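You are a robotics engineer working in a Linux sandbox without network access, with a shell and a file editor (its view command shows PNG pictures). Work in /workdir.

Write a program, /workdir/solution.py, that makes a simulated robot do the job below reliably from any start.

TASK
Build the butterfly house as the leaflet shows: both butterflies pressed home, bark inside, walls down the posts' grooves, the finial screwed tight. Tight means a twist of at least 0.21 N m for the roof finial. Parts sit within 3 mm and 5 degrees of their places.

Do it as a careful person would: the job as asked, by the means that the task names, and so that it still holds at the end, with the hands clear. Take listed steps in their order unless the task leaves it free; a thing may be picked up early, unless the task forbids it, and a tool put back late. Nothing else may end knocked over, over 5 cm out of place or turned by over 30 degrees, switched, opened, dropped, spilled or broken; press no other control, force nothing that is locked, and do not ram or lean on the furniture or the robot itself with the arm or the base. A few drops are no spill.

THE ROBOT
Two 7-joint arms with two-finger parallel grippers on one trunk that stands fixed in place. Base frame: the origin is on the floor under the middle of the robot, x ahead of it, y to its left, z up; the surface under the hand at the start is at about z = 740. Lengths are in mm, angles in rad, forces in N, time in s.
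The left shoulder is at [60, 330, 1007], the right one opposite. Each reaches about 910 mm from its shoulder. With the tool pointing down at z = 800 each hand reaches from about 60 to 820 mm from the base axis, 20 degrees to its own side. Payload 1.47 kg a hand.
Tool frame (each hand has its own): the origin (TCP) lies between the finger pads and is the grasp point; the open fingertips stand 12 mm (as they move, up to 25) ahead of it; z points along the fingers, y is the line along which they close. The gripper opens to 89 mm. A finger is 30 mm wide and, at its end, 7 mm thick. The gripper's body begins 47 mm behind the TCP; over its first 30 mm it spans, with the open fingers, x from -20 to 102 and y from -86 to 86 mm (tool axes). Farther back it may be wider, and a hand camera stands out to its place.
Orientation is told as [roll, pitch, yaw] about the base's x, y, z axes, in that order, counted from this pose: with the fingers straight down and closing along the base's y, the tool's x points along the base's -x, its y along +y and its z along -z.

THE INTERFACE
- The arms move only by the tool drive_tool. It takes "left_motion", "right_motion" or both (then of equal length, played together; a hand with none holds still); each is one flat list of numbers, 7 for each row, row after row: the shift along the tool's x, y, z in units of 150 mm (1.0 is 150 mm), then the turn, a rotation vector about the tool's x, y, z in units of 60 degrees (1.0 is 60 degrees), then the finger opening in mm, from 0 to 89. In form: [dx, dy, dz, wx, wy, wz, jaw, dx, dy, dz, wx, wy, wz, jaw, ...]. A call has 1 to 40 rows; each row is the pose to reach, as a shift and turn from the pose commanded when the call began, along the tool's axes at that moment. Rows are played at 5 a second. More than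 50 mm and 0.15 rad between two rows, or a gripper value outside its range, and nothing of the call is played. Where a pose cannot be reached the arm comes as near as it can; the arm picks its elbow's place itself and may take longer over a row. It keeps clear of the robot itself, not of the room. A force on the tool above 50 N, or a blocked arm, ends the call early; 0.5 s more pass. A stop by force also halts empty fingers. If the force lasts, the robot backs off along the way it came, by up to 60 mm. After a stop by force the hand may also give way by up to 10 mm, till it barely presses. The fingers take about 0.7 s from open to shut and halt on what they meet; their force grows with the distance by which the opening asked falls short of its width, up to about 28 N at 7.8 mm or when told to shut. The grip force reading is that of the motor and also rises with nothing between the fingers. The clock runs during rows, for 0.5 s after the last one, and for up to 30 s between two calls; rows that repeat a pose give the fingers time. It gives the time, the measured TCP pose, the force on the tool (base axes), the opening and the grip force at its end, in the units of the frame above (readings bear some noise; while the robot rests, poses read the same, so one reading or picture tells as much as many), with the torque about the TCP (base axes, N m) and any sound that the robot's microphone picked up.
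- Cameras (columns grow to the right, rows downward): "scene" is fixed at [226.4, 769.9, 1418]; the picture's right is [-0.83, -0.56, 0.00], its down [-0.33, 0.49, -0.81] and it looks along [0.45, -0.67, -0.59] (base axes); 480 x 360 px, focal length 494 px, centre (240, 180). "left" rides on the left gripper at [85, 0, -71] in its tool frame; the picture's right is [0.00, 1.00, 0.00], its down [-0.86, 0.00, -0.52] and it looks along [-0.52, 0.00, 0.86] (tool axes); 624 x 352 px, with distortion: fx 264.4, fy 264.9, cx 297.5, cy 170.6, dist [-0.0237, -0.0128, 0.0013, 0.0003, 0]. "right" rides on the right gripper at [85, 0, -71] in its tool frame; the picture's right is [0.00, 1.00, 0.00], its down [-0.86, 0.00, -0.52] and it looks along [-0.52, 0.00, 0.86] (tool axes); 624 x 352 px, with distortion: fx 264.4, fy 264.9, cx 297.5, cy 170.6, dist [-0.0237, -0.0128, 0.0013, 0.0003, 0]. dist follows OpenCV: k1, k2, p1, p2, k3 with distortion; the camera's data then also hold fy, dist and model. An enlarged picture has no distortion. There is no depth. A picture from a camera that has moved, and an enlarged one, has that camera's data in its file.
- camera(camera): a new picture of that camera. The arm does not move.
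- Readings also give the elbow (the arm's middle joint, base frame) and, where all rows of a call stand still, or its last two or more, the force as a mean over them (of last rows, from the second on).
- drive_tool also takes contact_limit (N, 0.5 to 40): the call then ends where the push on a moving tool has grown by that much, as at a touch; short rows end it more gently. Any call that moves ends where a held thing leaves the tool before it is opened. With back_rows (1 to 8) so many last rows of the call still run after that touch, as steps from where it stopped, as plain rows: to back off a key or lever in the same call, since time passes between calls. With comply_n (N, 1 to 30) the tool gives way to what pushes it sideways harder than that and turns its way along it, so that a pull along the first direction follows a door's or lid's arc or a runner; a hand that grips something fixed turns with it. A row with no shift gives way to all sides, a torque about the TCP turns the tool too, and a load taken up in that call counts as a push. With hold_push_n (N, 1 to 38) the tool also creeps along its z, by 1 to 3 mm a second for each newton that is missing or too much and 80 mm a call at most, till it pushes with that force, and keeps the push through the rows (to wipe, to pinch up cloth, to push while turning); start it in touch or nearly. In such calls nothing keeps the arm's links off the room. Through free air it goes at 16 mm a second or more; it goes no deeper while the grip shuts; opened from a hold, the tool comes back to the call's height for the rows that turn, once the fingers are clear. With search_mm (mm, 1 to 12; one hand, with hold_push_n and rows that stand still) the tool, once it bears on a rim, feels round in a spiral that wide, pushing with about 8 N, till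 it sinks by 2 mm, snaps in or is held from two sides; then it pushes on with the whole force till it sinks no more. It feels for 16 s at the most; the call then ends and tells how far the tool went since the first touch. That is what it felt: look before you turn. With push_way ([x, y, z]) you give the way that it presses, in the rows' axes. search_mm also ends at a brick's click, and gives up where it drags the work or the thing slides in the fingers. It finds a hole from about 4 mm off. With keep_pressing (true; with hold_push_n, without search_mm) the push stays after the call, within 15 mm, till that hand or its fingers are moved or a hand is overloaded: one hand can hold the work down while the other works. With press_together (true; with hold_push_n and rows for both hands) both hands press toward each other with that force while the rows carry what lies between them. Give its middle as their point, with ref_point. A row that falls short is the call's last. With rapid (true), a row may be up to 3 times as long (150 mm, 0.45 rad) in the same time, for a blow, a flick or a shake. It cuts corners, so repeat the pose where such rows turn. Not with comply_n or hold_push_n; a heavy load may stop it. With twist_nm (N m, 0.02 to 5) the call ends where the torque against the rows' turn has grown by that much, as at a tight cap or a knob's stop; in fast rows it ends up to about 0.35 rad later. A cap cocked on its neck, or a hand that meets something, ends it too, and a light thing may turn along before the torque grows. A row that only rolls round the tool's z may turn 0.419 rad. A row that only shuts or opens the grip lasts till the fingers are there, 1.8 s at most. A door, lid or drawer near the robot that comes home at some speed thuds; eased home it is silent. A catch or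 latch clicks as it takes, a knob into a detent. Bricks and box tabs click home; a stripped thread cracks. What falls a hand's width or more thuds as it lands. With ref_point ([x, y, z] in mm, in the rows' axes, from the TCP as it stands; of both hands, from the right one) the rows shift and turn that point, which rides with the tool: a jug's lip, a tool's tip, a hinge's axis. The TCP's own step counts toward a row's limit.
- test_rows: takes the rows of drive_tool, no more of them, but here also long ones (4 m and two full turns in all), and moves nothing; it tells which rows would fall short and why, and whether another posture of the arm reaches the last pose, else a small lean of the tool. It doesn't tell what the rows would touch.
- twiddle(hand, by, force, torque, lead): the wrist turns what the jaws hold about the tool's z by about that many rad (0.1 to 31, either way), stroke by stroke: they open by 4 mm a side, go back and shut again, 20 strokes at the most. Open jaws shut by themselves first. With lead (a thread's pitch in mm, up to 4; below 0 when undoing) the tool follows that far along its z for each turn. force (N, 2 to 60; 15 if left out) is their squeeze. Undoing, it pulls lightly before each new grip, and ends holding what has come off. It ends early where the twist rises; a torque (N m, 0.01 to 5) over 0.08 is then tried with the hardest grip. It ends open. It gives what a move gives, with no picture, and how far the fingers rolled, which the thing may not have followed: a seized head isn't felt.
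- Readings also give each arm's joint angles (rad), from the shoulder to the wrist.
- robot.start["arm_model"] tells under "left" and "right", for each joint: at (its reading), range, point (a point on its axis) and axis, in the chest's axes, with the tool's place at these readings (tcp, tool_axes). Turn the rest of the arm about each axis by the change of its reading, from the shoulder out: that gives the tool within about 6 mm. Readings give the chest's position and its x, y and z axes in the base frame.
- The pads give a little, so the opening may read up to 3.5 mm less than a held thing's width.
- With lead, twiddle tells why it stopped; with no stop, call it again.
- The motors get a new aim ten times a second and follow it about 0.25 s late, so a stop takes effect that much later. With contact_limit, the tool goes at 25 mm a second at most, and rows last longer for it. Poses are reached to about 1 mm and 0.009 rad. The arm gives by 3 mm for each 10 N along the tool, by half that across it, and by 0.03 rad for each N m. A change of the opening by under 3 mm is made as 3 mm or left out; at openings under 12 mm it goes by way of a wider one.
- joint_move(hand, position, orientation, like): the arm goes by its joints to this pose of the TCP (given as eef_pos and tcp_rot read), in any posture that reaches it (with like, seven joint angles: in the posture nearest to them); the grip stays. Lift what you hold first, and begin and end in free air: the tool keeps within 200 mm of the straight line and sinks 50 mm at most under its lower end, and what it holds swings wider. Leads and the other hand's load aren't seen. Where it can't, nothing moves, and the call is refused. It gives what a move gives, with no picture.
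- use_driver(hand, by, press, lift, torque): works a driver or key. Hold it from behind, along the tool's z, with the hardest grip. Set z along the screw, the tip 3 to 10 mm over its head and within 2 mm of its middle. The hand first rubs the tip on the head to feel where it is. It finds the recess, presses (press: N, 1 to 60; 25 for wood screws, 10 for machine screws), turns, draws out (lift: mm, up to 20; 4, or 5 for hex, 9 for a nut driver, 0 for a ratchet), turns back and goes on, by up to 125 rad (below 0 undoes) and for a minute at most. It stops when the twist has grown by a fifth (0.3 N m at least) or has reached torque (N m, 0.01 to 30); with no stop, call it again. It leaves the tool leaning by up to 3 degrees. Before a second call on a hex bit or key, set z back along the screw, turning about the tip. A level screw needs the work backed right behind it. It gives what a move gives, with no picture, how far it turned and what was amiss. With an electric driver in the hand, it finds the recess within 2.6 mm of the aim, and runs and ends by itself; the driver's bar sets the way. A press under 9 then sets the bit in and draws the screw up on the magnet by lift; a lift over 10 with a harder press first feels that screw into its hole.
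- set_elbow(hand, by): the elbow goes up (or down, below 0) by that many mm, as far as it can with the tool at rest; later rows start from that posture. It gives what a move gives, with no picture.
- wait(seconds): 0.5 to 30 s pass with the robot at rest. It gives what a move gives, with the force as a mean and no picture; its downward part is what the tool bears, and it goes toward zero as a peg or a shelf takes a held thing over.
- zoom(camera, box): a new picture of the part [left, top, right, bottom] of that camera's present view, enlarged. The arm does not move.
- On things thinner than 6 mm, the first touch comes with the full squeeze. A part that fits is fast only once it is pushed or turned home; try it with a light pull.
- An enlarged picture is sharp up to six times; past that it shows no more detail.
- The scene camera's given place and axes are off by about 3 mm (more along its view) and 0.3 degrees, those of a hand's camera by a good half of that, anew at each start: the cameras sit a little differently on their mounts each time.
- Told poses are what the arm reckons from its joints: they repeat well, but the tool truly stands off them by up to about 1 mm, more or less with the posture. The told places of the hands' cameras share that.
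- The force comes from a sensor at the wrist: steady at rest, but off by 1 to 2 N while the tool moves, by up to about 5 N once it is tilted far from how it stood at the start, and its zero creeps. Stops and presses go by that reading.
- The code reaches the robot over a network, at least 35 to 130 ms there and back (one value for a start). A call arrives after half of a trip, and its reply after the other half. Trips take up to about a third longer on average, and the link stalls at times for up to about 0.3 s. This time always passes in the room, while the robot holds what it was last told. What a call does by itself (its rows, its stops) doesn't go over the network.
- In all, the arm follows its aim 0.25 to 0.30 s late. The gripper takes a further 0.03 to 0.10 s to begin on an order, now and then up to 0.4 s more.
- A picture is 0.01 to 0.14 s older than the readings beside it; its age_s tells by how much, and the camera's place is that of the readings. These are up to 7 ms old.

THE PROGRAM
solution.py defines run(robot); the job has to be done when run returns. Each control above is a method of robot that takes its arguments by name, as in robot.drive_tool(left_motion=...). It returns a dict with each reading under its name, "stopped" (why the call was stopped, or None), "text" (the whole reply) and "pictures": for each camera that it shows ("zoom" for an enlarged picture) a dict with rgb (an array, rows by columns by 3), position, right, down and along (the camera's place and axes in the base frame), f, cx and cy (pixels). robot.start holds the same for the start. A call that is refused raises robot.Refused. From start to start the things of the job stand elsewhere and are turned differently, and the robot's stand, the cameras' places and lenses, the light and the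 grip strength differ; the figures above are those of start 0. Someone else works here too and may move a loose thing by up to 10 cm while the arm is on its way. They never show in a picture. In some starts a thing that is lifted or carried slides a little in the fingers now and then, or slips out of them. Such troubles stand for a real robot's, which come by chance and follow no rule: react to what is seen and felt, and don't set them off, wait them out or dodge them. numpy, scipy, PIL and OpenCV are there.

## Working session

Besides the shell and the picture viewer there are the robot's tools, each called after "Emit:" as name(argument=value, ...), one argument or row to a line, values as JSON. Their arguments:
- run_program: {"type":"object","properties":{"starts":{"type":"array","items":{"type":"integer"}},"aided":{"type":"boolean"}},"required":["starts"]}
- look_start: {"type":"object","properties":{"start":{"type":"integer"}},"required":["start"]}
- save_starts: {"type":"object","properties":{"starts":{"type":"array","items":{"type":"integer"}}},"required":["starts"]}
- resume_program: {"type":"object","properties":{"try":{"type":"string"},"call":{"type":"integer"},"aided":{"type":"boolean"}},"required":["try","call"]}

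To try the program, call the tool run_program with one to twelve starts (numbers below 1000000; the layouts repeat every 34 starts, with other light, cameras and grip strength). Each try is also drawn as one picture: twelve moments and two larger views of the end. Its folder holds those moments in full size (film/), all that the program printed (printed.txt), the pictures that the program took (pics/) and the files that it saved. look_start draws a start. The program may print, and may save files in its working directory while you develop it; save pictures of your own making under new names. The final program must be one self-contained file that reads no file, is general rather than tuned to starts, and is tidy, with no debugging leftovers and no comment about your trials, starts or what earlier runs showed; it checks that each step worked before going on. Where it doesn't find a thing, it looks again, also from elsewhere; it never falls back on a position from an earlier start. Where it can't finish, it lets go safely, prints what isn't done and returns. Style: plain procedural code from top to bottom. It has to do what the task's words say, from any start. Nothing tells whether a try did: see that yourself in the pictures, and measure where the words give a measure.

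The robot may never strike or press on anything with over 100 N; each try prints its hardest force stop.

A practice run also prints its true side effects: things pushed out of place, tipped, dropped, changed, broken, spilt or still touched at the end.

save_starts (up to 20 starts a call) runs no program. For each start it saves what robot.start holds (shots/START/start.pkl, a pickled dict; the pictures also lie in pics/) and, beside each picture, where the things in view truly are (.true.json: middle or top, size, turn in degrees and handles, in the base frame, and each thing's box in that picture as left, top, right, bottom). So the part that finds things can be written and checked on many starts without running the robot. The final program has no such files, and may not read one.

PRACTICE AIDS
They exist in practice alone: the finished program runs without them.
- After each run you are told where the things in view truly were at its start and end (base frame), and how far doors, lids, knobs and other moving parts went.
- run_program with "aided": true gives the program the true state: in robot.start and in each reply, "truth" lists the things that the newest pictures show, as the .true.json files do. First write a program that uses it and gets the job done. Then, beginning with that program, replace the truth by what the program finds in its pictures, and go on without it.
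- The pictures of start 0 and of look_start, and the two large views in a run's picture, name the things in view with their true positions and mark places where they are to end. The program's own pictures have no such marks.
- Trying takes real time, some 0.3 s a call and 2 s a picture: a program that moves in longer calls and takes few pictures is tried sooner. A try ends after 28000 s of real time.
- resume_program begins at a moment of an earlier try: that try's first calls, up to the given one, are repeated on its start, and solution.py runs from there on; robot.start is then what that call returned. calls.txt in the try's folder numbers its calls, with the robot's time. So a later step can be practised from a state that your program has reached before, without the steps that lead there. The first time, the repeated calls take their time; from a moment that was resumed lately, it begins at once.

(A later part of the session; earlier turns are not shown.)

```bash
cd /workdir && echo "post lines in the log:"; grep -E "NOTE (found|lost) post" runs/039_start88/log.txt | head; grep -cE "NOTE (found|lost) post" runs/039_start88/log.txt; grep -E "TROUBLE" runs/039_start88/log.txt | cut -c1-120 | head -3
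cp src/e_find.py tmp/e_find_unproven.py && cp tmp/src_bak14/e_find.py src/e_find.py && python make.py
cmp solution.py tmp/final14.py && cmp solution.py runs/038_start88/solution.py && cmp solution.py runs/038_start90/solution.py && echo "solution.py = the file tried in run 038"
grep -nE "^(import|from) " solution.py; for d in runs/038_start*; do echo "$d: $(tail -1 $d/printed.txt)"; done
```

```text
post lines in the log:
0
1701.9 TROUBLE no part can be brought to its seat
1827.1 TROUBLE no part can be brought to its seat
1951.5 TROUBLE no part can be brought to its seat
solution.py = the file tried in run 038
6:import contextlib
7:import functools
8:import itertools
10:import cv2
11:import numpy as np
12:from scipy.sparse.csgraph import dijkstra
13:from scipy.spatial import ConvexHull
14:from scipy.spatial.transform import Rotation
runs/038_start77: The butterfly house is built.
runs/038_start80: The butterfly house is built.
runs/038_start81: The butterfly house is built.
runs/038_start82: The butterfly house is built.
runs/038_start83: The butterfly house is built.
runs/038_start84: The butterfly house is built.
runs/038_start85: The butterfly house is built.
runs/038_start86: The butterfly house is built.
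runs/038_start87: The butterfly house is built.
runs/038_start88: Not done: post, side wall, side wall, back wall, front wall, roof, finial
runs/038_start89: The butterfly house is built.
runs/038_start90: The butterfly house is built.
```

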